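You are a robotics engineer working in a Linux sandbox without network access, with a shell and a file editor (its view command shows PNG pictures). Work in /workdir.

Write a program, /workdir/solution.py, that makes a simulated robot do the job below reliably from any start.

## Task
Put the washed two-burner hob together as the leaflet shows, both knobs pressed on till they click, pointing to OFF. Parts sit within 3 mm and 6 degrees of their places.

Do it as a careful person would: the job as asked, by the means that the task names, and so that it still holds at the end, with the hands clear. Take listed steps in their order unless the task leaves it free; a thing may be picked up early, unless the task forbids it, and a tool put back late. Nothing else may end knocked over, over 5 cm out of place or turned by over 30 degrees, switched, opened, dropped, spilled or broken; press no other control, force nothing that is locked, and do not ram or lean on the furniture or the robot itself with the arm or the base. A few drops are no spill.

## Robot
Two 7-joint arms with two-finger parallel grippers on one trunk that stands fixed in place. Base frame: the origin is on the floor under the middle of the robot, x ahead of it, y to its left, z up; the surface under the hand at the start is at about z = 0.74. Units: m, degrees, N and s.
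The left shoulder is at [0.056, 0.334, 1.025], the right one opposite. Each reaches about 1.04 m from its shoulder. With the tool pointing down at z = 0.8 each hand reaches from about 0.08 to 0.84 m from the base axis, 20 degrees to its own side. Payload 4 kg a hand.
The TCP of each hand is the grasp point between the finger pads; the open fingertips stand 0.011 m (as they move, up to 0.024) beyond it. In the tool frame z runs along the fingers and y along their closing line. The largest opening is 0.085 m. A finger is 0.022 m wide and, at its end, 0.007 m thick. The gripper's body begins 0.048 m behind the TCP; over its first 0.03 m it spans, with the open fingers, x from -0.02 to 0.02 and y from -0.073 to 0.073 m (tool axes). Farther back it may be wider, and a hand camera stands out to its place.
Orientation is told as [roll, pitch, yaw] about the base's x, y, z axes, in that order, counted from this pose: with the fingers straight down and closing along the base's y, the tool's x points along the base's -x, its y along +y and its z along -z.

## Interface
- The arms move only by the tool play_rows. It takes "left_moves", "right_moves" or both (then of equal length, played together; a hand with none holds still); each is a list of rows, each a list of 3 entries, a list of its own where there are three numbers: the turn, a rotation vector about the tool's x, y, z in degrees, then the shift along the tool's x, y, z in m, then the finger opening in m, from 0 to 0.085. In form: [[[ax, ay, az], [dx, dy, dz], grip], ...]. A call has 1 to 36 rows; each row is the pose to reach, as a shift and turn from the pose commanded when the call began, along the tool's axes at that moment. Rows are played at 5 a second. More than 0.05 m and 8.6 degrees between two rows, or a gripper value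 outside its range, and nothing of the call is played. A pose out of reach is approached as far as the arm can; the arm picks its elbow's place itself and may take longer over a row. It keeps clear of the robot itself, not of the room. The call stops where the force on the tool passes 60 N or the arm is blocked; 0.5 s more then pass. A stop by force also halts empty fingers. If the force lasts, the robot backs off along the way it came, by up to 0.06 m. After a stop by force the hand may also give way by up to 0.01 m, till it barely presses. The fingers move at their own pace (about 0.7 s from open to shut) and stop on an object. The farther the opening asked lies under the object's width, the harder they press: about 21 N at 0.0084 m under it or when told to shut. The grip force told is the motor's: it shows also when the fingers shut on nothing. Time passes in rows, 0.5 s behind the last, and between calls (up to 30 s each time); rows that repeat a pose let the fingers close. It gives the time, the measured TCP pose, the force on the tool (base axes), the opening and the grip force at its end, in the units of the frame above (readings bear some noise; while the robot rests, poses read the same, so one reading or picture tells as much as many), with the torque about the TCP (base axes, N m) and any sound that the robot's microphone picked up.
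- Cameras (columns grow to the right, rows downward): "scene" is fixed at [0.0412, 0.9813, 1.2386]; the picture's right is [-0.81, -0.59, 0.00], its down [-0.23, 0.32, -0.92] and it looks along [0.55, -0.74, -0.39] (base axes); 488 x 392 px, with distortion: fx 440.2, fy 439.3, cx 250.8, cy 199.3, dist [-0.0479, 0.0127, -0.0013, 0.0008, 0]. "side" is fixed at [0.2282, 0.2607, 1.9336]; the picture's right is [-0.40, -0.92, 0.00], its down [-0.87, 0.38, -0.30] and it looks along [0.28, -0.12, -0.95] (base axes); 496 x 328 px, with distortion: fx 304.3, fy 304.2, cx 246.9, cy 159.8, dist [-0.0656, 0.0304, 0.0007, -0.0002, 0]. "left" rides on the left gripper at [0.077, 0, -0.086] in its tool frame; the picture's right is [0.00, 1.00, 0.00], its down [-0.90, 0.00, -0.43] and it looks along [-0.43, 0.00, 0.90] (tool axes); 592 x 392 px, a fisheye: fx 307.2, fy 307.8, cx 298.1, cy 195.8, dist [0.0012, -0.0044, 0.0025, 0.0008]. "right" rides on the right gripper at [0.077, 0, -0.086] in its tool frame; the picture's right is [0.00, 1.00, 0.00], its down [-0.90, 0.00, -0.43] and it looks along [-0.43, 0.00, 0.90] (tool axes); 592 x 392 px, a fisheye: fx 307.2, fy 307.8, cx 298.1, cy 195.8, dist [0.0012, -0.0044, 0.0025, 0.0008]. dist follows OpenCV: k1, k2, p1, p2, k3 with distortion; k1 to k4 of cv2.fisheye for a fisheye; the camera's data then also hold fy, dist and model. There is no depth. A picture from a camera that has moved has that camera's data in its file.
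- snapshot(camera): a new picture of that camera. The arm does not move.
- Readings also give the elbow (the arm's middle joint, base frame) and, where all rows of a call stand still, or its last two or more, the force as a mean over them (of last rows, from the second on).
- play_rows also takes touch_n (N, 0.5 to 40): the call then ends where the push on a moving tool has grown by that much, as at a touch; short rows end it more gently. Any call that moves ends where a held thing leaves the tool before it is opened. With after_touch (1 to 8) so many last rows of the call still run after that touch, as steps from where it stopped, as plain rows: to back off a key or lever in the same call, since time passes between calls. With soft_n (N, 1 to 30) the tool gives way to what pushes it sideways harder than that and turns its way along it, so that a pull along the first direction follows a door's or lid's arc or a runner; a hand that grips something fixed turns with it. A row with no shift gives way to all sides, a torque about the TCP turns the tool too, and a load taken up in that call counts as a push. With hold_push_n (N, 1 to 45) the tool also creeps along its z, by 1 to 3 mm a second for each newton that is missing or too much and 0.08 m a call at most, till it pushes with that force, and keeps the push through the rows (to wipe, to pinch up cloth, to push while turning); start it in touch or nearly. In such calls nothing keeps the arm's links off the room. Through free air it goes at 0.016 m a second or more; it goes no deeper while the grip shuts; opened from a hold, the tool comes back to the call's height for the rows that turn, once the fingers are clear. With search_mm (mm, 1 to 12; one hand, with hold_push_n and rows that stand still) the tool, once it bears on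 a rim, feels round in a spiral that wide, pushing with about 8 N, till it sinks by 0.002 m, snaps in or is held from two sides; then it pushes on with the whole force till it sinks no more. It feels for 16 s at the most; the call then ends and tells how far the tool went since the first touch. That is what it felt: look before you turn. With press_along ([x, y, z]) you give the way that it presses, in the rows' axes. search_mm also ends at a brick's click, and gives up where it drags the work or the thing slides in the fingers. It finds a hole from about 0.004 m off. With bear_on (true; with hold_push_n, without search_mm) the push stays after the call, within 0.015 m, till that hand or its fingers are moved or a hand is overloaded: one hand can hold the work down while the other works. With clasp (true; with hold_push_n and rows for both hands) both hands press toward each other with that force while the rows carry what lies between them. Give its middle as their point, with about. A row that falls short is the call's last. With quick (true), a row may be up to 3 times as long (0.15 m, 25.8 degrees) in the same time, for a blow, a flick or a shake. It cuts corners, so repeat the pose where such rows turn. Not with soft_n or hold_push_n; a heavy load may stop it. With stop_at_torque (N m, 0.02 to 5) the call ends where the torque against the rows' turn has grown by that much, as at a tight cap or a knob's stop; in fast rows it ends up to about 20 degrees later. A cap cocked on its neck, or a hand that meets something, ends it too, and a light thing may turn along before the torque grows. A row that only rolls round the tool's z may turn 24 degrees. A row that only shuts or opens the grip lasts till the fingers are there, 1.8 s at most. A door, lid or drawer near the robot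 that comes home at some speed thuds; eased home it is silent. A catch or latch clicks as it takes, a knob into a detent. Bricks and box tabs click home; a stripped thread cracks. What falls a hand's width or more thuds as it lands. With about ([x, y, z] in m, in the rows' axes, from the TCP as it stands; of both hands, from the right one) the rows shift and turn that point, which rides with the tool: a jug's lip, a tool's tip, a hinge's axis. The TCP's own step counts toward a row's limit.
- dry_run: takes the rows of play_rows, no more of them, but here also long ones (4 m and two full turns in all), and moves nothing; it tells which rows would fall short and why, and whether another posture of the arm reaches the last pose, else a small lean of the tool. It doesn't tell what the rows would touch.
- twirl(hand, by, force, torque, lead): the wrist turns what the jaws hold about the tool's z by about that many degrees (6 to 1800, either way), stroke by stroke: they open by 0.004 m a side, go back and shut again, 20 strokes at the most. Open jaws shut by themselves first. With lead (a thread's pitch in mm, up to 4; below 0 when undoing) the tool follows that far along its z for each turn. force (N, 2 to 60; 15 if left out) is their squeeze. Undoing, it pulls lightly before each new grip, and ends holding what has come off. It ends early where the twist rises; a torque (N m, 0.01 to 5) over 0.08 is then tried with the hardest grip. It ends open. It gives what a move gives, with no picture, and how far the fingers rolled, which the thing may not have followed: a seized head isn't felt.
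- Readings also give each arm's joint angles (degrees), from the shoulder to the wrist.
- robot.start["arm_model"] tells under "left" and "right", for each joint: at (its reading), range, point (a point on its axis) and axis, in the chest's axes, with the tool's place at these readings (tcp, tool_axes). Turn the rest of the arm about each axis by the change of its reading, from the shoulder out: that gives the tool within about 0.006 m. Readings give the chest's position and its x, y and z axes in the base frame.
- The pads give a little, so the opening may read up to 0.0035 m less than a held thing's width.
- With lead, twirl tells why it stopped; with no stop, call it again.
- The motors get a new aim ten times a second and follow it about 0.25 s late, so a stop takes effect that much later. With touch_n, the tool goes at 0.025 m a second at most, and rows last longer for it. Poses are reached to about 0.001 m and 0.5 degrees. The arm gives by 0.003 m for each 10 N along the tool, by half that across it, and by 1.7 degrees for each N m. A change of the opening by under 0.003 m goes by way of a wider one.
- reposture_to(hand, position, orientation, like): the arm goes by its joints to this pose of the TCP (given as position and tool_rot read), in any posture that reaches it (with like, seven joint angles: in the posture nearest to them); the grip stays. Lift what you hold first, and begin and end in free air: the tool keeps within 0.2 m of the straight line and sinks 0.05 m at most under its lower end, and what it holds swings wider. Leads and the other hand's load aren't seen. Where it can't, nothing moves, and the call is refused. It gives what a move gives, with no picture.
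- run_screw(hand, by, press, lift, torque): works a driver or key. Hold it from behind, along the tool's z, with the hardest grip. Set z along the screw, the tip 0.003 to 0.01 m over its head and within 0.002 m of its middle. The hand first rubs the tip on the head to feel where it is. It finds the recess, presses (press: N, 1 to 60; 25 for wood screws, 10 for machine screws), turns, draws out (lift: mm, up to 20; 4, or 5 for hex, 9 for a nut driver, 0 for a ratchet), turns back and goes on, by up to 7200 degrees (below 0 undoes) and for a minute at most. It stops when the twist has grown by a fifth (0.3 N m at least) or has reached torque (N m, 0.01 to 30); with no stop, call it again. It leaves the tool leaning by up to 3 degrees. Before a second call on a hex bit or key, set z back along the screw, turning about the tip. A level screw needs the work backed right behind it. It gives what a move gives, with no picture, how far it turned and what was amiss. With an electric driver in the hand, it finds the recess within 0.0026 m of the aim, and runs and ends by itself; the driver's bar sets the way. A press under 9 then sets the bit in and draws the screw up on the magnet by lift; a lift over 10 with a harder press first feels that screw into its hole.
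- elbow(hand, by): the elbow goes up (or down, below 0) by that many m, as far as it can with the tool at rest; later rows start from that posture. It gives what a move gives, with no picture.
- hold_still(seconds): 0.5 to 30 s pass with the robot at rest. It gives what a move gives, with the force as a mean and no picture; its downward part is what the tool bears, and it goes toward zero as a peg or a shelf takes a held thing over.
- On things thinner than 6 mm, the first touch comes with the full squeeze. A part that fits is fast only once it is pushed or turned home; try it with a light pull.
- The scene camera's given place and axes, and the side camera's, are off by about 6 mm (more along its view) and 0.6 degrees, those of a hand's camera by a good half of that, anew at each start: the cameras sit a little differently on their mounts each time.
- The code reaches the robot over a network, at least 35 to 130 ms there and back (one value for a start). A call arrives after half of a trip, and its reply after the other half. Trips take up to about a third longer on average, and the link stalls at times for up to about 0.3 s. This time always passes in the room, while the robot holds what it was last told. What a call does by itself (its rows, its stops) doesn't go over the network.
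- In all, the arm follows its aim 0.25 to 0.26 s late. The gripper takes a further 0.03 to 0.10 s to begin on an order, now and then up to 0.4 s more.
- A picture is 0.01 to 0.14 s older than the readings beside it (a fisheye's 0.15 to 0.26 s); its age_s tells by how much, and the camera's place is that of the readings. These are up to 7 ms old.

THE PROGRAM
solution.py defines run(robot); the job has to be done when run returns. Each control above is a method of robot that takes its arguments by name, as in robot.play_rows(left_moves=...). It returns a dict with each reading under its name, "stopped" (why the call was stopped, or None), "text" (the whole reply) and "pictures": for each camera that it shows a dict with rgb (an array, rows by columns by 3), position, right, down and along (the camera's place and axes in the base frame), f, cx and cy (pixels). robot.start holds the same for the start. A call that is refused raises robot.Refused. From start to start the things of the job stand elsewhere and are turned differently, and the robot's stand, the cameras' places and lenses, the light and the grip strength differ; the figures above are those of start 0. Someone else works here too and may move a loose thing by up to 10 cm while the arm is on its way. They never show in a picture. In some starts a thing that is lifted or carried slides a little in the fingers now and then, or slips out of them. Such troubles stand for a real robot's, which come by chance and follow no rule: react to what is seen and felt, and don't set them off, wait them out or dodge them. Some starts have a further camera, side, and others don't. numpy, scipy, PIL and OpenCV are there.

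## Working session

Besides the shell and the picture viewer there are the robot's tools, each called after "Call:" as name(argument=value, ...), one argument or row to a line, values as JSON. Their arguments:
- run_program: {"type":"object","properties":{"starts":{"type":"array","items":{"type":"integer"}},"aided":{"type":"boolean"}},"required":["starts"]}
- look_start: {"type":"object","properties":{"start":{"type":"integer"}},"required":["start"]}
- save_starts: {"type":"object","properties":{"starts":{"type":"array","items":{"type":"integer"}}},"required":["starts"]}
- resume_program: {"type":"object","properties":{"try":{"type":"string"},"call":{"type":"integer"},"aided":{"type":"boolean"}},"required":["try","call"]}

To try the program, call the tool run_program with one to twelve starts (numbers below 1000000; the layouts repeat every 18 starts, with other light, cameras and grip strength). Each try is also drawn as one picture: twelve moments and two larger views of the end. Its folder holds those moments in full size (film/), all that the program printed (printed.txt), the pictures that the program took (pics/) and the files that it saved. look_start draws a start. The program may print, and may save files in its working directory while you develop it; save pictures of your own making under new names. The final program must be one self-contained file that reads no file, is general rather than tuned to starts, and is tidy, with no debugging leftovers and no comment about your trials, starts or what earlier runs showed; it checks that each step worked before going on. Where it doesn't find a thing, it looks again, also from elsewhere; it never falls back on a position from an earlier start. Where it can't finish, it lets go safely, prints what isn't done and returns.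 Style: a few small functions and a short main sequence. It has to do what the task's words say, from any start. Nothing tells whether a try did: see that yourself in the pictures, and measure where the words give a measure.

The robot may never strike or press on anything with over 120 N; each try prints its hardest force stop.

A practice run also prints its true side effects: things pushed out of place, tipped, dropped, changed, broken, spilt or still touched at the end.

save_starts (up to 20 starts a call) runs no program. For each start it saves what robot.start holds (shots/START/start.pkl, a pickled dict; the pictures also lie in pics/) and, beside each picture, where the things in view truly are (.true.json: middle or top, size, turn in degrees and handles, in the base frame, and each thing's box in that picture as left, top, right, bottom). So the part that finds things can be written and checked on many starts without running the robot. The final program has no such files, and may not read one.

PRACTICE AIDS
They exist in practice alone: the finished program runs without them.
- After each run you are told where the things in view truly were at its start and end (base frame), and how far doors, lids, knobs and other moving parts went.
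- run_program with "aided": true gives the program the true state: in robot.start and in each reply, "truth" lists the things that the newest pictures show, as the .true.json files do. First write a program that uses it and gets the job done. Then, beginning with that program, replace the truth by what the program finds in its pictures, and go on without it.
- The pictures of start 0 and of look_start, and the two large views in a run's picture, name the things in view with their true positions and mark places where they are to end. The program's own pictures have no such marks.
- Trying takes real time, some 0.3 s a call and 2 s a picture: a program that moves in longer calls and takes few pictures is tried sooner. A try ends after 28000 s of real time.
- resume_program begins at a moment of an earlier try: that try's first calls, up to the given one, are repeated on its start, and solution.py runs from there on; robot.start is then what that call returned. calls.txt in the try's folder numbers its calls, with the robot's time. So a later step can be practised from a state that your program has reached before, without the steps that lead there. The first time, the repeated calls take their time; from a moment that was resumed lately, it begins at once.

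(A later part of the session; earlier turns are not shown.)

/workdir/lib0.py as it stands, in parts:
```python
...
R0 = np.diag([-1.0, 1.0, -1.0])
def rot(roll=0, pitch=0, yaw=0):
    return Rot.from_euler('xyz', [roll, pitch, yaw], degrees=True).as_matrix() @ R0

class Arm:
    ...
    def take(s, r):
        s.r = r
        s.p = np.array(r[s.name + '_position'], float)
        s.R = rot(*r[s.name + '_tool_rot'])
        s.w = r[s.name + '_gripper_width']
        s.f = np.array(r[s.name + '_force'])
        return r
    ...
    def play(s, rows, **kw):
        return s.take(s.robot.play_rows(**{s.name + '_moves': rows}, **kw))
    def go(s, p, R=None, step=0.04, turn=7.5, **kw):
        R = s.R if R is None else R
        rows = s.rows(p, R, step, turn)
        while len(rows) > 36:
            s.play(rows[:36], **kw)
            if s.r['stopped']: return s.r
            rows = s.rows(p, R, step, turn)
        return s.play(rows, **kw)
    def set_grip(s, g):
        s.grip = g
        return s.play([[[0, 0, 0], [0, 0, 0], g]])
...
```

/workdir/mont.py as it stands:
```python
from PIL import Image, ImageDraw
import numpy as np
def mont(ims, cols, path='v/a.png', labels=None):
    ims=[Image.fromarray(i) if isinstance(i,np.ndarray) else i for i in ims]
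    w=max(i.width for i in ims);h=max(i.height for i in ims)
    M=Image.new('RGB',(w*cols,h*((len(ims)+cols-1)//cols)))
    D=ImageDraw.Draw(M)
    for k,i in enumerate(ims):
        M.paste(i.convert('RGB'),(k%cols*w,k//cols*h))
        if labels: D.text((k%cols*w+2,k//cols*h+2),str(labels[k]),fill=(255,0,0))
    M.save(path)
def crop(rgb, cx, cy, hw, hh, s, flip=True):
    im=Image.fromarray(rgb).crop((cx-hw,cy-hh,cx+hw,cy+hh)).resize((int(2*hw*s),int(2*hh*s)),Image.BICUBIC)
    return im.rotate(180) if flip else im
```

View /workdir/v/a.png

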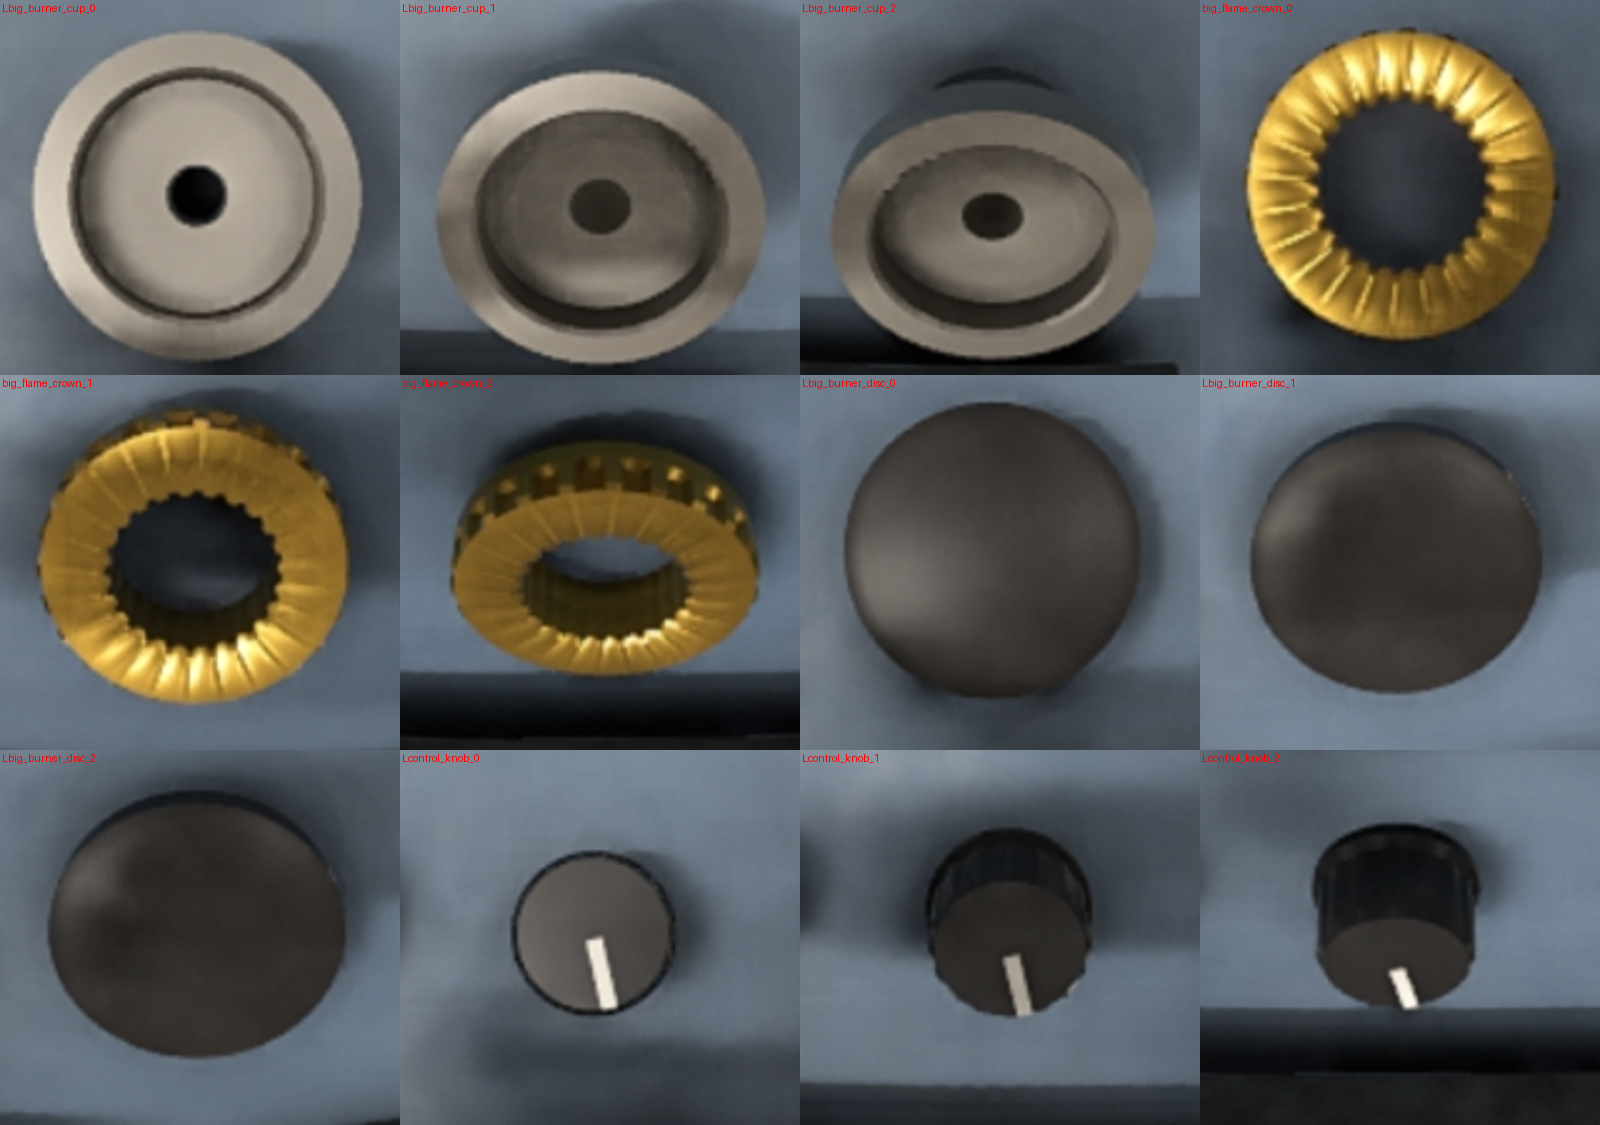

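View /workdir/v/b.png

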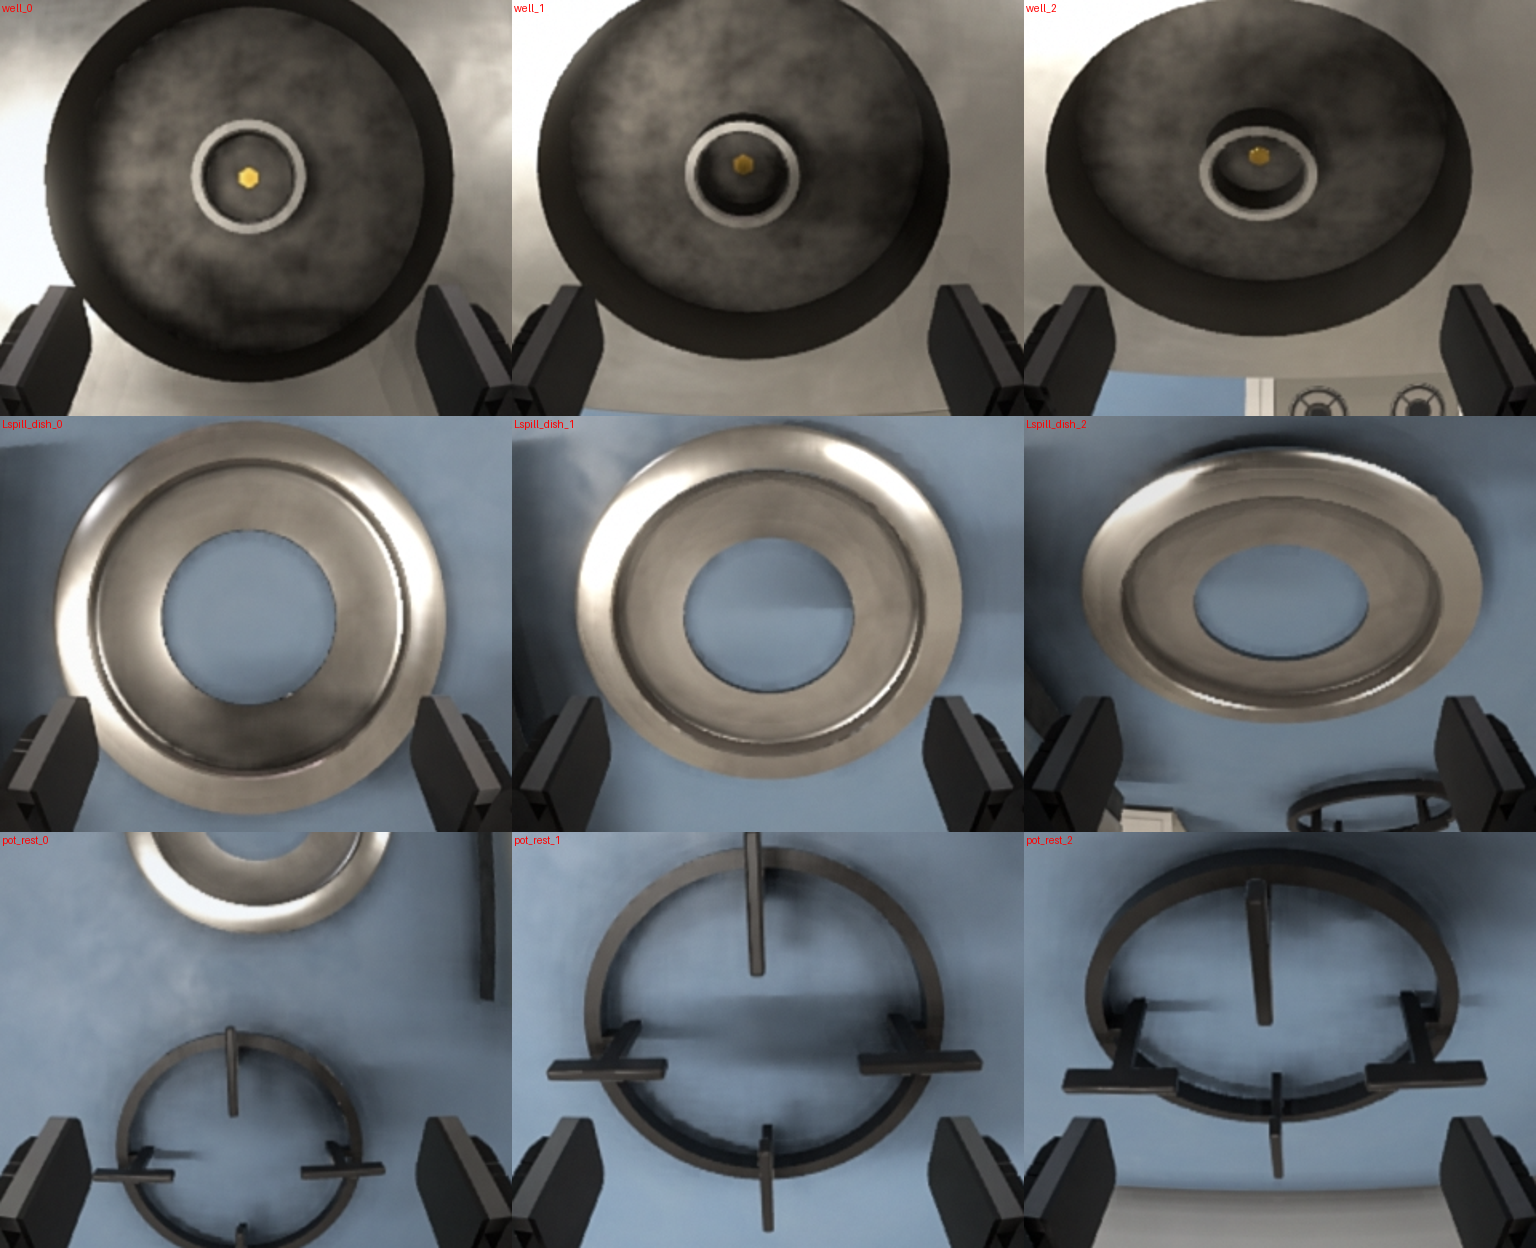

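View /workdir/v/c.png

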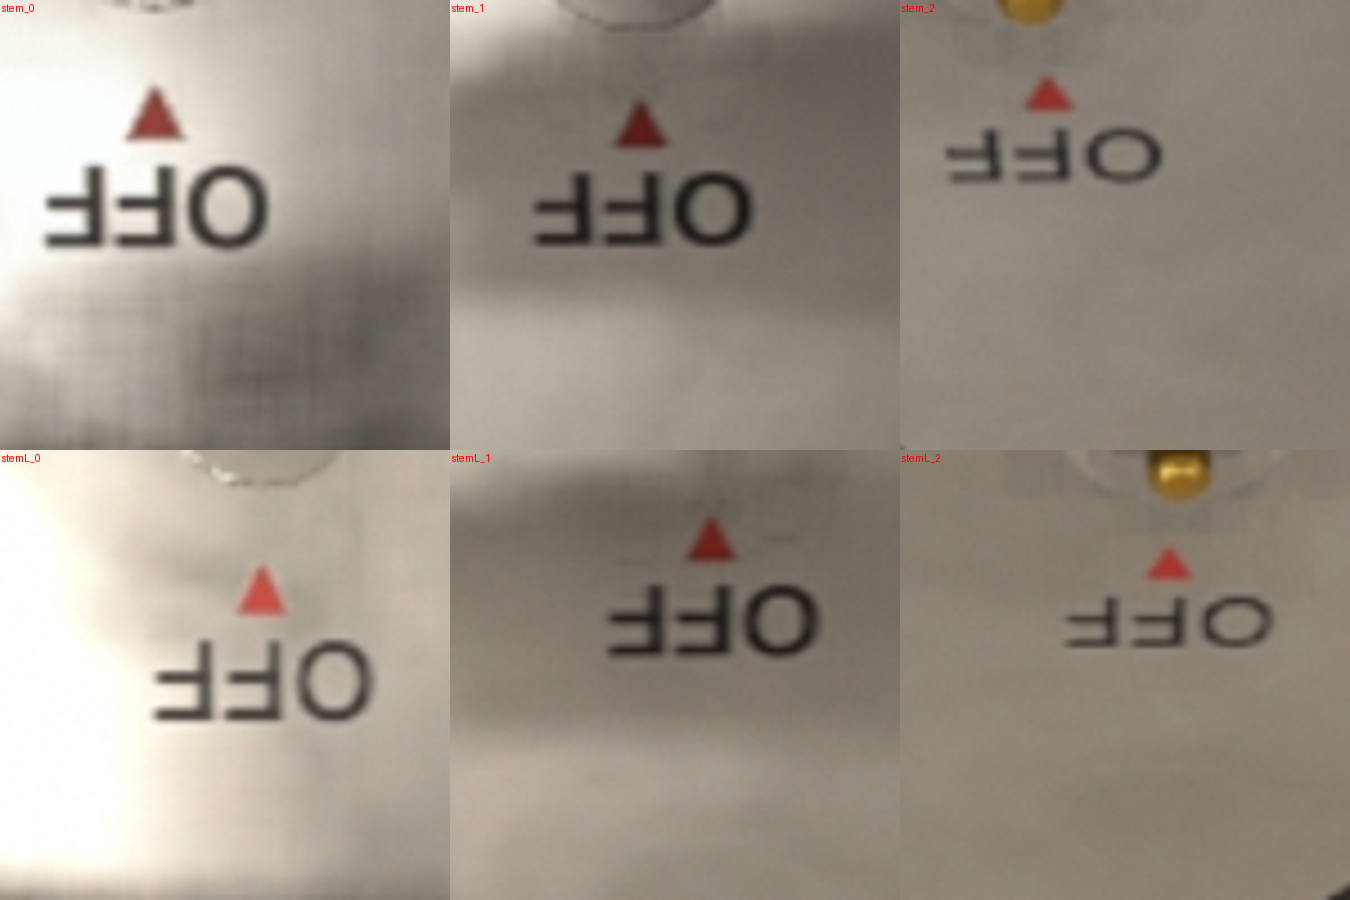

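```bash
cd /workdir; cat > cam.py <<'E'
import numpy as np, cv2
def project(pic, P):
    P=np.asarray(P,float)
    d=P-np.asarray(pic['position'])
    x,y,z=d@np.asarray(pic['right']),d@np.asarray(pic['down']),d@np.asarray(pic['along'])
    k=pic['dist']
    if pic['model']=='fisheye':
        r=np.hypot(x,y)+1e-12; t=np.arctan2(r,z); t2=t*t
        s=t*(1+t2*(k[0]+t2*(k[1]+t2*(k[2]+t2*k[3]))))/r
        u,v=x*s,y*s
    else:
        a,b=x/z,y/z; r2=a*a+b*b; g=1+r2*(k[0]+r2*(k[1]+r2*k[4]))
        u=a*g+2*k[2]*a*b+k[3]*(r2+2*a*a); v=b*g+k[2]*(r2+2*b*b)+2*k[3]*a*b
    return np.stack([pic['f']*u+pic['cx'],pic['fy']*v+pic['cy']],-1)
def ray(pic, uv):
    uv=np.asarray(uv,float); u=(uv[...,0]-pic['cx'])/pic['f']; v=(uv[...,1]-pic['cy'])/pic['fy']
    k=pic['dist']; td=np.hypot(u,v)+1e-12; t=td.copy()
    for _ in range(6):
        t2=t*t; t=td/(1+t2*(k[0]+t2*(k[1]+t2*(k[2]+t2*k[3]))))
    s=np.sin(t)/td
    return (u*s)[...,None]*np.asarray(pic['right'])+(v*s)[...,None]*np.asarray(pic['down'])+np.cos(t)[...,None]*np.asarray(pic['along'])
def onplane(pic,uv,z):
    d=ray(pic,uv); o=np.asarray(pic['position']); return o+d*((z-o[2])/d[...,2])[...,None]
def ortho(pic,c,half,res):
    n=int(round(half/res)); g=np.arange(-n,n+1)*res
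    X,Y=np.meshgrid(c[0]-g,c[1]-g,indexing='ij')
    uv=project(pic,np.stack([X,Y,np.full_like(X,c[2])],-1)).astype(np.float32)
    return cv2.remap(pic['rgb'],uv[...,0],uv[...,1],cv2.INTER_CUBIC)
E
python3 -c "
from mont import *
import pickle
d=pickle.load(open('runs/003_start11/leaf.pkl','rb'))
ks=[f'{n}_{k}' for n in ['stem','stemL'] for k in range(3)]
mont([crop(d[k]['rgb'],298,145,45,45,4.5,False) for k in ks],3,'v/c.png',labels=ks)
"
```

```text
(no output)
```

View /workdir/v/c.png

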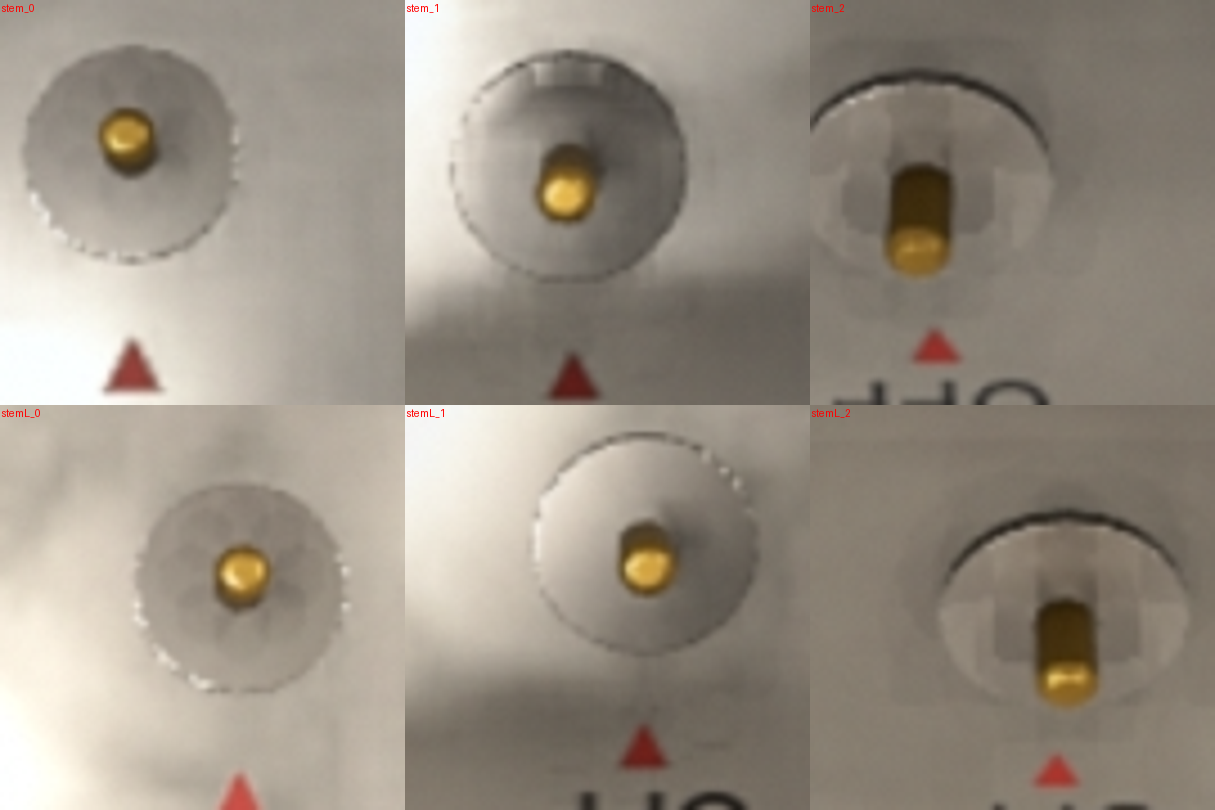

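```bash
cd /workdir; cat > /tmp/fit.py <<'E'
import sys; sys.path.insert(0,'/workdir')
from cam import *
import pickle
from scipy.ndimage import map_coordinates, gaussian_filter1d
from scipy.optimize import least_squares
d=pickle.load(open('runs/003_start11/leaf.pkl','rb'))
def edges(pic,c,r,span):
    a=np.linspace(0,2*np.pi,120,endpoint=False); s=np.linspace(-span,span,41)
    P=np.stack([c[0]+(r+s[None])*np.cos(a)[:,None],c[1]+(r+s[None])*np.sin(a)[:,None],np.full((120,41),c[2])],-1)
    uv=project(pic,P)
    im=pic['rgb'].astype(float)
    pr=np.stack([map_coordinates(im[...,k],[uv[...,1],uv[...,0]],order=1) for k in range(3)],-1)
    g=np.linalg.norm(gaussian_filter1d(pr,1.5,axis=1,order=1),axis=-1)
    i=g.argmax(1); return uv[np.arange(120),i]
def fit(name,c,r,span=0.004):
    x=np.array([*c,r]); pics=[d[f'{name}_{k}'] for k in range(3)]
    for sp in [span,span*.7,0.0015,0.001]:
        E=[edges(p,x[:3],x[3],sp) for p in pics]
        def res(x): return np.concatenate([np.linalg.norm(onplane(p,e,x[2])[:,:2]-x[:2],axis=1)-x[3] for p,e in zip(pics,E)])
        o=least_squares(res,x,loss='cauchy',f_scale=0.0003,x_scale=0.001); x=o.x
    print(name,np.round(x*1000,2),'med res',round(np.median(abs(o.fun))*1000,3)); return x
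def prof(name,c,R):
    pic=d[name]; a=np.linspace(0,2*np.pi,120,endpoint=False); s=np.arange(0,R,0.0001)
    P=np.stack([c[0]+s[None]*np.cos(a)[:,None],c[1]+s[None]*np.sin(a)[:,None],np.full((120,len(s)),c[2])],-1)
    uv=project(pic,P); im=pic['rgb'].astype(float)
    pr=np.stack([map_coordinates(im[...,k],[uv[...,1],uv[...,0]],order=1) for k in range(3)],-1)
    g=np.linalg.norm(gaussian_filter1d(pr,2,axis=1,order=1),axis=-1).mean(0)
    print('   edges',[(round(s[i]*1000,1),round(g[i],1)) for i in range(1,len(s)-1) if g[i]>g[i-1] and g[i]>g[i+1] and g[i]>1])
for nm,c,r in [('well',[.546,-.107,.795],.066),('wellL',[.546,.153,.795],.066),('Lbig_burner_cup',[.317,.222,.777],.03),('small_burner_cup',[.323,-.203,.777],.024),('big_flame_crown',[.309,-.105,.757],.03),('Lbig_burner_disc',[.306,.327,.752],.03),('Lspill_dish',[.444,.388,.748],.078),('spill_dish',[.529,-.355,.748],.078),('Lcontrol_knob',[.318,.041,.762],.015)]:
    x=fit(nm,c,r,0.008 if 'well' in nm else 0.004); prof(nm+'_0',x[:3],x[3]+0.004)
    if 'well' in nm:
        fit(nm,[x[0],x[1],0.778],0.020,0.002);fit(nm,[x[0],x[1],0.778],0.016,0.002)
    if 'dish' in nm:
        fit(nm,[x[0],x[1],0.742],0.034,0.003);fit(nm,[x[0],x[1],0.752],0.062,0.002)
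E
python3 /tmp/fit.py | sed 's/np.float64//g'
```

```text
well [ 541.24 -104.45  802.11   60.58] med res 0.539
   edges [((5.9), (3.1)), ((7.0), (3.3)), ((10.1), (5.2)), ((11.3), (3.8)), ((13.6), (2.4)), ((14.6), (2.3)), ((16.0), (2.1)), ((17.3), (2.1)), ((18.9), (2.1)), ((19.8), (2.3)), ((20.6), (2.0)), ((23.6), (3.2)), ((26.7), (1.7)), ((60.6), (2.6)), ((62.8), (1.4))]
well [ 539.89 -107.17  779.39   19.62] med res 0.544
well [ 539.44 -107.26  779.17   16.69] med res 0.474
wellL [540.35 155.1  803.79  64.8 ] med res 0.221
   edges [((2.1), (5.7)), ((3.6), (5.6)), ((12.9), (1.4)), ((15.2), (1.9)), ((17.9), (11.6)), ((20.9), (11.8)), ((53.7), (1.1)), ((65.3), (12.3))]
wellL [539.96 155.66 782.56  20.58] med res 0.38
wellL [538.19 157.05 779.68  16.  ] med res 0.374
Lbig_burner_cup [316.11 219.82 774.21  29.51] med res 0.158
   edges [((5.4), (20.0)), ((17.2), (1.9)), ((17.8), (1.9)), ((20.9), (10.2)), ((23.1), (11.6)), ((29.7), (10.4))]
small_burner_cup [ 321.34 -204.05  777.47   24.34] med res 0.205
   edges [((5.6), (17.0)), ((12.6), (1.4)), ((13.0), (1.4)), ((15.7), (10.8)), ((17.6), (12.9)), ((24.5), (12.7))]
big_flame_crown [ 307.51 -105.93  756.38   29.7 ] med res 0.208
   edges [((16.5), (5.8)), ((18.2), (6.5)), ((20.0), (1.9)), ((20.7), (1.7)), ((21.4), (1.7)), ((22.0), (1.5)), ((22.7), (1.5)), ((23.1), (1.4)), ((24.1), (1.7)), ((25.2), (1.9)), ((26.3), (2.1)), ((27.2), (1.9)), ((29.9), (11.0))]
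Lbig_burner_disc [304.51 324.36 749.36  29.38] med res 0.136
   edges [((26.9), (1.0)), ((29.4), (6.0))]
Lspill_dish [443.48 385.5  749.45  76.57] med res 0.475
   edges [((33.1), (6.1)), ((56.8), (5.2)), ((58.8), (7.9)), ((62.2), (8.3)), ((71.2), (1.2)), ((72.0), (1.3)), ((72.7), (1.3)), ((73.8), (1.4)), ((76.3), (3.9))]
Lspill_dish [442.74 385.17 741.48  34.14] med res 0.331
Lspill_dish [443.35 385.1  751.02  61.26] med res 0.463
spill_dish [ 528.41 -356.1   749.27   79.88] med res 0.402
   edges [((33.4), (4.6)), ((35.5), (5.0)), ((55.8), (1.0)), ((57.0), (1.1)), ((58.9), (4.2)), ((60.3), (4.3)), ((60.8), (4.3)), ((62.6), (4.9)), ((64.7), (6.4)), ((67.3), (1.1)), ((71.6), (1.7)), ((77.0), (1.2)), ((80.8), (3.1))]
spill_dish [ 527.46 -356.13  741.53   35.4 ] med res 0.285
spill_dish [ 529.4  -356.51  748.89   63.58] med res 0.537
Lcontrol_knob [316.75  38.02 760.75  14.63] med res 0.546
   edges [((1.2), (6.4)), ((3.0), (2.4)), ((13.8), (5.7)), ((14.9), (7.8))]
```

```bash
cd /workdir; cat > /tmp/main.py <<'E'

def run(robot):
    np.set_printoptions(precision=2, suppress=True, linewidth=200)
    T = robot.start.get('truth')
    L, Rr = Arm(robot, 'left'), Arm(robot, 'right')
    out = {}
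    L.go([0.4, 0.4, 1.05], rot())
    A = Rr
    def err(p, R): return (A.p - p) * 1000, Rot.from_matrix(A.R @ R.T).as_rotvec(degrees=True)
    for p in [[0.45, -0.1, 0.9], [0.6, -0.25, 0.86], [0.4, -0.22, 0.86]]:
        A.go(p, rot()); print('go', *err(p, rot()))
        A.take(robot.hold_still(seconds=0.5)); print(' hold', *err(p, rot()))
        A.take(robot.hold_still(seconds=2)); print(' hold', *err(p, rot()))
        for k in range(4):
            A.go(p, rot()); print('  fix', *err(p, rot()))
    p0 = A.p.copy()
    for k in range(8):
        A.play([[[0, 0, 0], [0, 0.0003 * (1 if k < 4 else -1), 0], 0.085]]); print('step', (A.p - p0) * 1000)
    def touch(nm, xy, z0, z1):
        A.go([A.p[0], A.p[1], max(A.p[2], 0.86)], rot())
        A.go([*xy, 0.86], rot()); A.go([*xy, z0], rot()); A.go([*xy, z0], rot())
        A.go([*xy, z1], rot(), step=0.002, touch_n=2)
        print(nm, A.w, A.p * 1000, A.f, A.r['stopped'])
        A.take(robot.hold_still(seconds=0.5)); print('     ', A.p * 1000, A.f)
        A.go(A.p + [0, 0, 0.01], rot())
    for g in [0.085, 0.06, 0.045, 0.03, 0.015, 0.0]:
        A.set_grip(g)
        touch('table', [0.40, -0.33], 0.772, 0.745)
    touch('top', [0.47, -0.03], 0.84, 0.80)
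    touch('wellfloor', [0.541, -0.15], 0.81, 0.77)
    touch('ring', [0.541, -0.125], 0.815, 0.77)
    A.go(A.p + [0, 0, 0.1], rot())
    print(A.r['text'])
E
cat lib0.py /tmp/main.py > solution.py
```

```text
(no output)
```

Call:
run_program(
  starts=[11],
  aided=true,
)

```text
start 11: the program ran to its end; ended at 113 s after 100 calls; force stops 0; side effects: none; picture: runs/004_start11/film.png
truly, at the start (base frame, m): big burner cup middle [0.317, 0.222, 0.758], turned -108.0 degrees; spill dish middle [0.444, 0.388, 0.746], turned -87.0 degrees; big flame crown middle [0.309, -0.105, 0.748], turned 50.0 degrees; big burner disc middle [0.306, 0.327, 0.747], turned 143.0 degrees; pot rest middle [0.689, 0.465, 0.763], turned 18.0 degrees; small burner cup middle [0.323, -0.203, 0.758], turned -131.0 degrees; spill dish middle [0.529, -0.355, 0.746], turned -89.0 degrees; small flame crown middle [0.314, 0.126, 0.748], turned -78.0 degrees; small burner disc middle [0.336, -0.324, 0.747], turned 31.0 degrees; pot rest middle [0.734, -0.366, 0.763], turned 47.0 degrees; control knob middle [0.318, 0.041, 0.751], turned -77.0 degrees; control knob middle [0.315, -0.024, 0.751], turned -78.0 degrees; two-burner hob middle [0.521, 0.023, 0.779], turned -90.0 degrees; hob leaflet middle [0.796, 0.082, 0.873], turned -91.0 degrees
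truly, at the end (base frame, m): big burner cup middle [0.317, 0.222, 0.758], turned -108.0 degrees; spill dish middle [0.444, 0.388, 0.746], turned -87.0 degrees; big flame crown middle [0.309, -0.105, 0.748], turned 50.0 degrees; big burner disc middle [0.306, 0.327, 0.747], turned 143.0 degrees; pot rest middle [0.689, 0.465, 0.763], turned 18.0 degrees; small burner cup middle [0.323, -0.203, 0.758], turned -131.0 degrees; spill dish middle [0.529, -0.355, 0.746], turned -89.0 degrees; small flame crown middle [0.314, 0.126, 0.748], turned -78.0 degrees; small burner disc middle [0.336, -0.324, 0.747], turned 31.0 degrees; pot rest middle [0.734, -0.366, 0.763], turned 47.0 degrees; control knob middle [0.318, 0.041, 0.751], turned -77.0 degrees; control knob middle [0.315, -0.024, 0.751], turned -78.0 degrees; two-burner hob middle [0.521, 0.023, 0.779], turned -90.0 degrees; hob leaflet middle [0.796, 0.082, 0.873], turned -91.0 degrees
rce on the tool changed by as much as was asked; the commanded pose now lies on the row's line, as far along as the tool got
      [ 401.3 -329.1  761.9] [-0.2  0.3  0. ]
table 0.03 [ 400.7 -330.7  763.6] [ 0.3 -0.3  1. ] stopped in row 7 (right hand): the force on the tool changed by as much as was asked; the commanded pose now lies on the row's line, as far along as the tool got
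      [ 400.7 -330.5  763.6] [-0.3  0.2  0.3]
table 0.0154 [ 400.9 -330.7  764.2] [0.4 0.2 1.1] stopped in row 6 (right hand): the force on the tool changed by as much as was asked; the commanded pose now lies on the row's line, as far along as the tool got
      [ 401.  -330.6  764.2] [0.2 1.1 0.2]
table 0.0002 [ 400.  -331.4  764.1] [ 0.4 -0.3  1.3] stopped in row 5 (right hand): the force on the tool changed by as much as was asked; the commanded pose now lies on the row's line, as far along as the tool got
      [ 400.1 -331.3  764.1] [-0.1 -0.5  0.1]
top 0.0002 [469.  -29.9 829.9] [ 0.2 -0.1  0.3] stopped in row 7 (right hand): the force on the tool changed by as much as was asked; the commanded pose now lies on the row's line, as far along as the tool got
      [469.1 -29.9 829.9] [0.7 0.6 0.9]
wellfloor 0.0002 [ 542.9 -149.6  799.8] [-0.5  1.3  0.4] stopped in row 7 (right hand): the force on the tool changed by as much as was asked; the commanded pose now lies on the row's line, as far along as the tool got
      [ 542.9 -149.5  799.8] [0.2 0.3 0.7]
ring 0.0002 [ 539.  -126.1  812.1] [-0.7 -0.5  0.4] stopped in row 4 (right hand): the force on the tool changed by as much as was asked; the commanded pose now lies on the row's line, as far along as the tool got
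      [ 539.1 -126.   812.1] [-0.3  0.4 -0.1]
time_s: 113.5
left_position: [0.3992, 0.3997, 1.0477]
left_tool_rot: [0.0, 0.0, 0.0]
left_force: [0.6, 0.3, -1.0]
left_wrist_torque: [0.02, 0.01, 0.0]
left_gripper_width: 0.0852
left_finger_force: 0.1
left_joint angles: [-65.7, 15.4, -67.4, 98.4, 14.7, 76.0, 175.3]
left_elbow: [0.1001, 0.4292, 1.4314]
right_position: [0.5401, -0.1262, 0.9213]
right_tool_rot: [0.1, 0.0, 0.0]
right_force: [-0.2, 0.9, 0.2]
right_wrist_torque: [-0.04, 0.03, -0.01]
right_gripper_width: 0.0002
right_finger_force: 33.4
right_joint angles: [-4.2, 44.8, -51.2, 80.4, 35.3, 71.4, 130.1]
right_elbow: [0.3537, -0.3585, 1.3259]
right joints allow a turn about the tool's z of: [360.0, -60.0]
chest position: [-0.0002, 0.0001, 1.0248]
chest axes: [[1.0, 0.0, -0.0001], [0.0, 1.0, 0.0], [0.0001, 0.0, 1.0]]
```

```bash
cd /workdir; cat $(ls -d runs/* | tail -1)/printed.txt | head -60 | cut -c1-250
```

```text
go [ 0.2 -2.1 -0.5] [-0.2  0.   0. ]
 hold [-0.2 -2.1  0.1] [ 0.  -0.1  0. ]
 hold [-0.2 -2.1  0.1] [ 0.  -0.1  0. ]
  fix [0.3 0.7 1.2] [ 0.  -0.1  0. ]
  fix [0.  0.8 0.1] [ 0.  -0.1  0. ]
  fix [-0.4 -0.4 -0.4] [ 0.1  0.1 -0. ]
  fix [ 0.2  0.4 -0.7] [ 0.3  0.3 -0. ]
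go [ 1.8 -0.2  2. ] [-0.4  0.2  0.1]
 hold [1.5 0.2 2.5] [-0.6 -0.   0.1]
 hold [1.5 0.2 2.4] [-0.6 -0.   0.1]
  fix [ 0.1 -0.2  0. ] [0.1 0.1 0.1]
  fix [-0.5 -0.9 -1.5] [ 0.1  0.1 -0. ]
  fix [-0.2  0.5  0.9] [-0.  -0.1 -0.3]
  fix [-0.1  0.5 -0.2] [ 0.  -0.1  0.2]
go [-2.  -0.6 -0.4] [ 0.1 -0.2 -0.3]
 hold [-1.6 -0.5 -0.6] [ 0.2 -0.1 -0.3]
 hold [-1.6 -0.5 -0.5] [ 0.2 -0.1 -0.3]
  fix [ 0.6  0.5 -0.3] [-0.3  0.2  0.2]
  fix [-0.4  1.3 -0.7] [ 0.2 -0.1  0.3]
  fix [ 1.5 -0.1  0.6] [ 0.2 -0.1 -0.3]
  fix [ 0.  -0.2 -0.7] [-0.3  0.2 -0.3]
step [0.  0.  0.1]
step [0.  0.  0.1]
step [0. 0. 0.]
step [0.  0.  0.1]
step [0. 0. 0.]
step [0.  0.  0.1]
step [0. 0. 0.]
step [-0.7 -1.3  1. ]
table 0.0852 [ 398.6 -328.7  751. ] [-0.1 -0.5  1.3] stopped in row 13 (right hand): the force on the tool changed by as much as was asked; the commanded pose now lies on the row's line, as far along as the tool got
      [ 398.6 -328.6  751. ] [-0.7 -0.8  0.5]
table 0.0605 [ 400.7 -331.2  758.9] [-0.4 -0.9  0.2] stopped in row 8 (right hand): the force on the tool changed by as much as was asked; the commanded pose now lies on the row's line, as far along as the tool got
      [ 400.7 -331.2  758.9] [-0.3 -0.8  0.4]
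table 0.0452 [ 401.1 -329.2  761.9] [-0.1 -0.2  0.8] stopped in row 8 (right hand): the force on the tool changed by as much as was asked; the commanded pose now lies on the row's line, as far along as the tool got
      [ 401.3 -329.1  761.9] [-0.2  0.3  0. ]
table 0.03 [ 400.7 -330.7  763.6] [ 0.3 -0.3  1. ] stopped in row 7 (right hand): the force on the tool changed by as much as was asked; the commanded pose now lies on the row's line, as far along as the tool got
      [ 400.7 -330.5  763.6] [-0.3  0.2  0.3]
table 0.0154 [ 400.9 -330.7  764.2] [0.4 0.2 1.1] stopped in row 6 (right hand): the force on the tool changed by as much as was asked; the commanded pose now lies on the row's line, as far along as the tool got
      [ 401.  -330.6  764.2] [0.2 1.1 0.2]
table 0.0002 [ 400.  -331.4  764.1] [ 0.4 -0.3  1.3] stopped in row 5 (right hand): the force on the tool changed by as much as was asked; the commanded pose now lies on the row's line, as far along as the tool got
      [ 400.1 -331.3  764.1] [-0.1 -0.5  0.1]
top 0.0002 [469.  -29.9 829.9] [ 0.2 -0.1  0.3] stopped in row 7 (right hand): the force on the tool changed by as much as was asked; the commanded pose now lies on the row's line, as far along as the tool got
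      [469.1 -29.9 829.9] [0.7 0.6 0.9]
wellfloor 0.0002 [ 542.9 -149.6  799.8] [-0.5  1.3  0.4] stopped in row 7 (right hand): the force on the tool changed by as much as was asked; the commanded pose now lies on the row's line, as far along as the tool got
      [ 542.9 -149.5  799.8] [0.2 0.3 0.7]
ring 0.0002 [ 539.  -126.1  812.1] [-0.7 -0.5  0.4] stopped in row 4 (right hand): the force on the tool changed by as much as was asked; the commanded pose now lies on the row's line, as far along as the tool got
      [ 539.1 -126.   812.1] [-0.3  0.4 -0.1]
time_s: 113.5
left_position: [0.3992, 0.3997, 1.0477]
left_tool_rot: [0.0, 0.0, 0.0]
left_force: [0.6, 0.3, -1.0]
left_wrist_torque: [0.02, 0.01, 0.0]
left_gripper_width: 0.0852
left_finger_force: 0.1
left_joint angles: [-65.7, 15.4, -67.4, 98.4, 14.7, 76.0, 175.3]
left_elbow: [0.1001, 0.4292, 1.4314]
right_position: [0.5401, -0.1262, 0.9213]
right_tool_rot: [0.1, 0.0, 0.0]
right_force: [-0.2, 0.9, 0.2]
right_wrist_torque: [-0.04, 0.03, -0.01]
```

```bash
cd /workdir; cat > /tmp/main.py <<'E'

def run(robot):
    np.set_printoptions(precision=2, suppress=True, linewidth=200)
    A = Arm(robot, 'right')
    cmd = A.p.copy()
    def mv(tag, d, n=1, hold=0, **kw):
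        nonlocal cmd
        d = np.array(d, float)
        rows = [[[0, 0, 0], (R0.T @ d * k / n).tolist(), 0.085] for k in range(1, n + 1)]
        A.play(rows + rows[-1:] * hold, **kw)
        cmd = cmd + d
        print(tag, d * 1000, 'err', (A.p - cmd) * 1000, A.r['right_tool_rot'], A.r['stopped'] or '', A.r['time_s'])
    mv('down', [0, 0.1, -0.14], 6)
    for k in range(3): mv('zero', [0, 0, 0])
    for k in range(8): mv('0.3', [0, 0.0003, 0])
    for k in range(8): mv('0.6', [0, 0.0006, 0])
    for k in range(6): mv('1', [0.001, 0, 0])
    for k in range(6): mv('2', [0, 0, 0.002 * (-1) ** k])
    for k in range(6): mv('5', [0, 0, 0.005 * (-1) ** k], 5, 3)
    for k in range(6): mv('touch', [0, 0, 0.005 * (-1) ** k], 5, 0, touch_n=3)
    for k in range(6): mv('0.4z', [0, 0, -0.0004])
    for k in range(4): mv('soft', [0, 0, 0.004 * (-1) ** k], 4, 0, soft_n=2)
E
cat lib0.py /tmp/main.py > solution.py
```

```text
(no output)
```

Call:
run_program(
  starts=[11],
)

```text
start 11: the program ran to its end; ended at 60 s after 54 calls; force stops 0; side effects: none; picture: runs/005_start11/film.png
truly, at the start (base frame, m): big burner cup middle [0.317, 0.222, 0.758], turned -108.0 degrees; spill dish middle [0.444, 0.388, 0.746], turned -87.0 degrees; big flame crown middle [0.309, -0.105, 0.748], turned 50.0 degrees; big burner disc middle [0.306, 0.327, 0.747], turned 143.0 degrees; pot rest middle [0.689, 0.465, 0.763], turned 18.0 degrees; small burner cup middle [0.323, -0.203, 0.758], turned -131.0 degrees; spill dish middle [0.529, -0.355, 0.746], turned -89.0 degrees; small flame crown middle [0.314, 0.126, 0.748], turned -78.0 degrees; small burner disc middle [0.336, -0.324, 0.747], turned 31.0 degrees; pot rest middle [0.734, -0.366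, 0.763], turned 47.0 degrees; control knob middle [0.318, 0.041, 0.751], turned -77.0 degrees; control knob middle [0.315, -0.024, 0.751], turned -78.0 degrees; two-burner hob middle [0.521, 0.023, 0.779], turned -90.0 degrees; hob leaflet middle [0.796, 0.082, 0.873], turned -91.0 degrees
truly, at the end (base frame, m): big burner cup middle [0.317, 0.222, 0.758], turned -108.0 degrees; spill dish middle [0.444, 0.388, 0.746], turned -87.0 degrees; big flame crown middle [0.309, -0.105, 0.748], turned 50.0 degrees; big burner disc middle [0.306, 0.327, 0.747], turned 143.0 degrees; pot rest middle [0.689, 0.465, 0.763], turned 18.0 degrees; small burner cup middle [0.323, -0.203, 0.758], turned -131.0 degrees; spill dish middle [0.529, -0.355, 0.746], turned -89.0 degrees; small flame crown middle [0.314, 0.126, 0.748], turned -78.0 degrees; small burner disc middle [0.336, -0.324, 0.747], turned 31.0 degrees; pot rest middle [0.734, -0.366, 0.763], turned 47.0 degrees; control knob middle [0.318, 0.041, 0.751], turned -77.0 degrees; control knob middle [0.315, -0.024, 0.751], turned -78.0 degrees; two-burner hob middle [0.521, 0.023, 0.779], turned -90.0 degrees; hob leaflet middle [0.796, 0.082, 0.873], turned -91.0 degrees
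1, 0.0]  11.4
0.6 [0.  0.6 0. ] err [-0.2  0.3 -0.7] [0.0, -0.1, 0.0]  12.2
0.6 [0.  0.6 0. ] err [ 0.5  0.7 -0.7] [0.0, -0.1, 0.0]  13.0
0.6 [0.  0.6 0. ] err [ 1.1  1.  -0.6] [0.0, -0.1, 0.0]  13.8
0.6 [0.  0.6 0. ] err [ 1.   0.4 -0.7] [0.0, -0.1, 0.0]  14.6
0.6 [0.  0.6 0. ] err [ 1.  -0.2 -0.6] [0.0, -0.1, 0.0]  15.3
0.6 [0.  0.6 0. ] err [ 0.7  0.6 -0.5] [0.0, -0.1, 0.0]  16.1
0.6 [0.  0.6 0. ] err [ 0.8 -0.2 -0.6] [0.0, -0.1, 0.0]  16.9
1 [1. 0. 0.] err [ 0.8 -0.7 -0.6] [0.0, -0.1, 0.0]  17.7
1 [1. 0. 0.] err [ 0.7 -0.1 -0.8] [0.0, -0.1, 0.0]  18.6
1 [1. 0. 0.] err [ 0.  -0.4 -1. ] [0.0, -0.1, 0.0]  19.4
1 [1. 0. 0.] err [ 0.  -1.1  0.4] [0.0, -0.1, 0.0]  20.2
1 [1. 0. 0.] err [ 0.2 -0.7  0.3] [0.0, -0.1, 0.0]  21.0
1 [1. 0. 0.] err [-0.1 -2.2  0.1] [0.0, -0.1, 0.0]  21.8
2 [0. 0. 2.] err [ 0.4 -1.7 -0.1] [0.0, -0.1, 0.0]  22.6
2 [ 0.  0. -2.] err [ 0.7 -1.4  0. ] [0.0, -0.1, 0.0]  23.3
2 [0. 0. 2.] err [ 0.2 -0.1  0.5] [0.0, -0.1, 0.0]  24.3
2 [ 0.  0. -2.] err [ 0.1 -0.2  1.4] [0.0, -0.1, 0.0]  25.1
2 [0. 0. 2.] err [ 0.4 -0.3  0.4] [0.0, -0.1, 0.0]  25.9
2 [ 0.  0. -2.] err [0.3 0.  0.4] [0.0, -0.1, 0.0]  26.6
5 [0. 0. 5.] err [-0.2 -1.2 -0.2] [0.0, -0.1, 0.0]  28.8
5 [ 0.  0. -5.] err [-0.7 -0.8  0. ] [0.0, -0.1, 0.0]  31.0
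5 [0. 0. 5.] err [ 0.3 -0.7 -0.4] [0.0, -0.1, 0.0]  33.2
5 [ 0.  0. -5.] err [ 1.2  0.  -0.1] [0.0, -0.1, 0.0]  35.4
5 [0. 0. 5.] err [-0.1 -0.2 -1. ] [0.0, -0.1, 0.0]  37.6
5 [ 0.  0. -5.] err [ 0.8  0.1 -0.5] [0.0, -0.1, 0.0]  39.8
touch [0. 0. 5.] err [-0.3  0.2 -0.1] [0.0, -0.1, 0.0]  41.4
touch [ 0.  0. -5.] err [-0.3 -0.5 -0.5] [0.0, -0.1, 0.0]  42.9
touch [0. 0. 5.] err [0.6 0.6 0.3] [0.0, -0.1, 0.0]  44.5
touch [ 0.  0. -5.] err [ 0.1  0.1 -0.3] [0.0, -0.1, 0.0]  46.1
touch [0. 0. 5.] err [ 0.3 -0.3 -0.3] [0.0, -0.1, 0.0]  47.7
touch [ 0.  0. -5.] err [ 0.  -0.4 -0.4] [0.0, -0.1, 0.0]  49.3
0.4z [ 0.   0.  -0.4] err [ 0.  -0.5  0.1] [0.0, -0.1, 0.0]  50.1
0.4z [ 0.   0.  -0.4] err [ 0.9 -1.2 -0.5] [0.0, -0.1, 0.0]  50.9
0.4z [ 0.   0.  -0.4] err [ 0.8 -1.1 -0.1] [0.0, -0.1, 0.0]  51.7
0.4z [ 0.   0.  -0.4] err [ 0.8 -1.1  0.3] [0.0, -0.1, 0.0]  52.5
0.4z [ 0.   0.  -0.4] err [-0.1 -0.5  0.9] [0.0, -0.1, 0.0]  53.2
0.4z [ 0.   0.  -0.4] err [-0.1 -0.6  0.1] [0.0, -0.1, 0.0]  54.0
soft [0. 0. 4.] err [0.4 0.1 0.2] [0.0, -0.1, 0.0]  55.4
soft [ 0.  0. -4.] err [ 0.4 -0.3  0.3] [0.0, -0.1, 0.0]  56.8
soft [0. 0. 4.] err [ 0.  -0.3  0.4] [0.0, -0.1, 0.0]  58.2
soft [ 0.  0. -4.] err [-0.1 -0.5  0.6] [0.0, -0.1, 0.0]  59.6
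```

```bash
cd /workdir; cat $(ls -d runs/* | tail -1)/printed.txt | head -34 | cut -c1-250
```

```text
down [   0.  100. -140.] err [-0.1 -0.6 -2.2] [-0.1, 0.0, 0.0]  1.9
zero [0. 0. 0.] err [ 0.2 -0.9 -1.7] [0.0, -0.1, 0.0]  2.7
zero [0. 0. 0.] err [ 0.2 -0.9 -1.7] [0.0, -0.1, 0.0]  3.5
zero [0. 0. 0.] err [ 0.2 -0.9 -1.8] [0.0, -0.1, 0.0]  4.3
0.3 [0.  0.3 0. ] err [ 0.2 -1.1 -1.7] [0.0, -0.1, 0.0]  5.1
0.3 [0.  0.3 0. ] err [ 0.   0.1 -0.4] [0.0, -0.1, 0.0]  5.9
0.3 [0.  0.3 0. ] err [ 0.  -0.3 -0.4] [0.0, -0.1, 0.0]  6.7
0.3 [0.  0.3 0. ] err [ 0.5  0.  -0.6] [0.0, -0.1, 0.0]  7.5
0.3 [0.  0.3 0. ] err [ 0.4 -0.4 -0.7] [0.0, -0.1, 0.0]  8.2
0.3 [0.  0.3 0. ] err [ 0.4 -0.7 -0.6] [0.0, -0.1, 0.0]  9.0
0.3 [0.  0.3 0. ] err [ 0.4 -1.  -0.6] [0.0, -0.1, 0.0]  9.8
0.3 [0.  0.3 0. ] err [ 0.4 -1.3 -0.6] [0.0, -0.1, 0.0]  10.6
0.6 [0.  0.6 0. ] err [ 0.1 -0.5 -0.3] [0.0, -0.1, 0.0]  11.4
0.6 [0.  0.6 0. ] err [-0.2  0.3 -0.7] [0.0, -0.1, 0.0]  12.2
0.6 [0.  0.6 0. ] err [ 0.5  0.7 -0.7] [0.0, -0.1, 0.0]  13.0
0.6 [0.  0.6 0. ] err [ 1.1  1.  -0.6] [0.0, -0.1, 0.0]  13.8
0.6 [0.  0.6 0. ] err [ 1.   0.4 -0.7] [0.0, -0.1, 0.0]  14.6
0.6 [0.  0.6 0. ] err [ 1.  -0.2 -0.6] [0.0, -0.1, 0.0]  15.3
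0.6 [0.  0.6 0. ] err [ 0.7  0.6 -0.5] [0.0, -0.1, 0.0]  16.1
0.6 [0.  0.6 0. ] err [ 0.8 -0.2 -0.6] [0.0, -0.1, 0.0]  16.9
1 [1. 0. 0.] err [ 0.8 -0.7 -0.6] [0.0, -0.1, 0.0]  17.7
1 [1. 0. 0.] err [ 0.7 -0.1 -0.8] [0.0, -0.1, 0.0]  18.6
1 [1. 0. 0.] err [ 0.  -0.4 -1. ] [0.0, -0.1, 0.0]  19.4
1 [1. 0. 0.] err [ 0.  -1.1  0.4] [0.0, -0.1, 0.0]  20.2
1 [1. 0. 0.] err [ 0.2 -0.7  0.3] [0.0, -0.1, 0.0]  21.0
1 [1. 0. 0.] err [-0.1 -2.2  0.1] [0.0, -0.1, 0.0]  21.8
2 [0. 0. 2.] err [ 0.4 -1.7 -0.1] [0.0, -0.1, 0.0]  22.6
2 [ 0.  0. -2.] err [ 0.7 -1.4  0. ] [0.0, -0.1, 0.0]  23.3
2 [0. 0. 2.] err [ 0.2 -0.1  0.5] [0.0, -0.1, 0.0]  24.3
2 [ 0.  0. -2.] err [ 0.1 -0.2  1.4] [0.0, -0.1, 0.0]  25.1
2 [0. 0. 2.] err [ 0.4 -0.3  0.4] [0.0, -0.1, 0.0]  25.9
2 [ 0.  0. -2.] err [0.3 0.  0.4] [0.0, -0.1, 0.0]  26.6
5 [0. 0. 5.] err [-0.2 -1.2 -0.2] [0.0, -0.1, 0.0]  28.8
5 [ 0.  0. -5.] err [-0.7 -0.8  0. ] [0.0, -0.1, 0.0]  31.0
```

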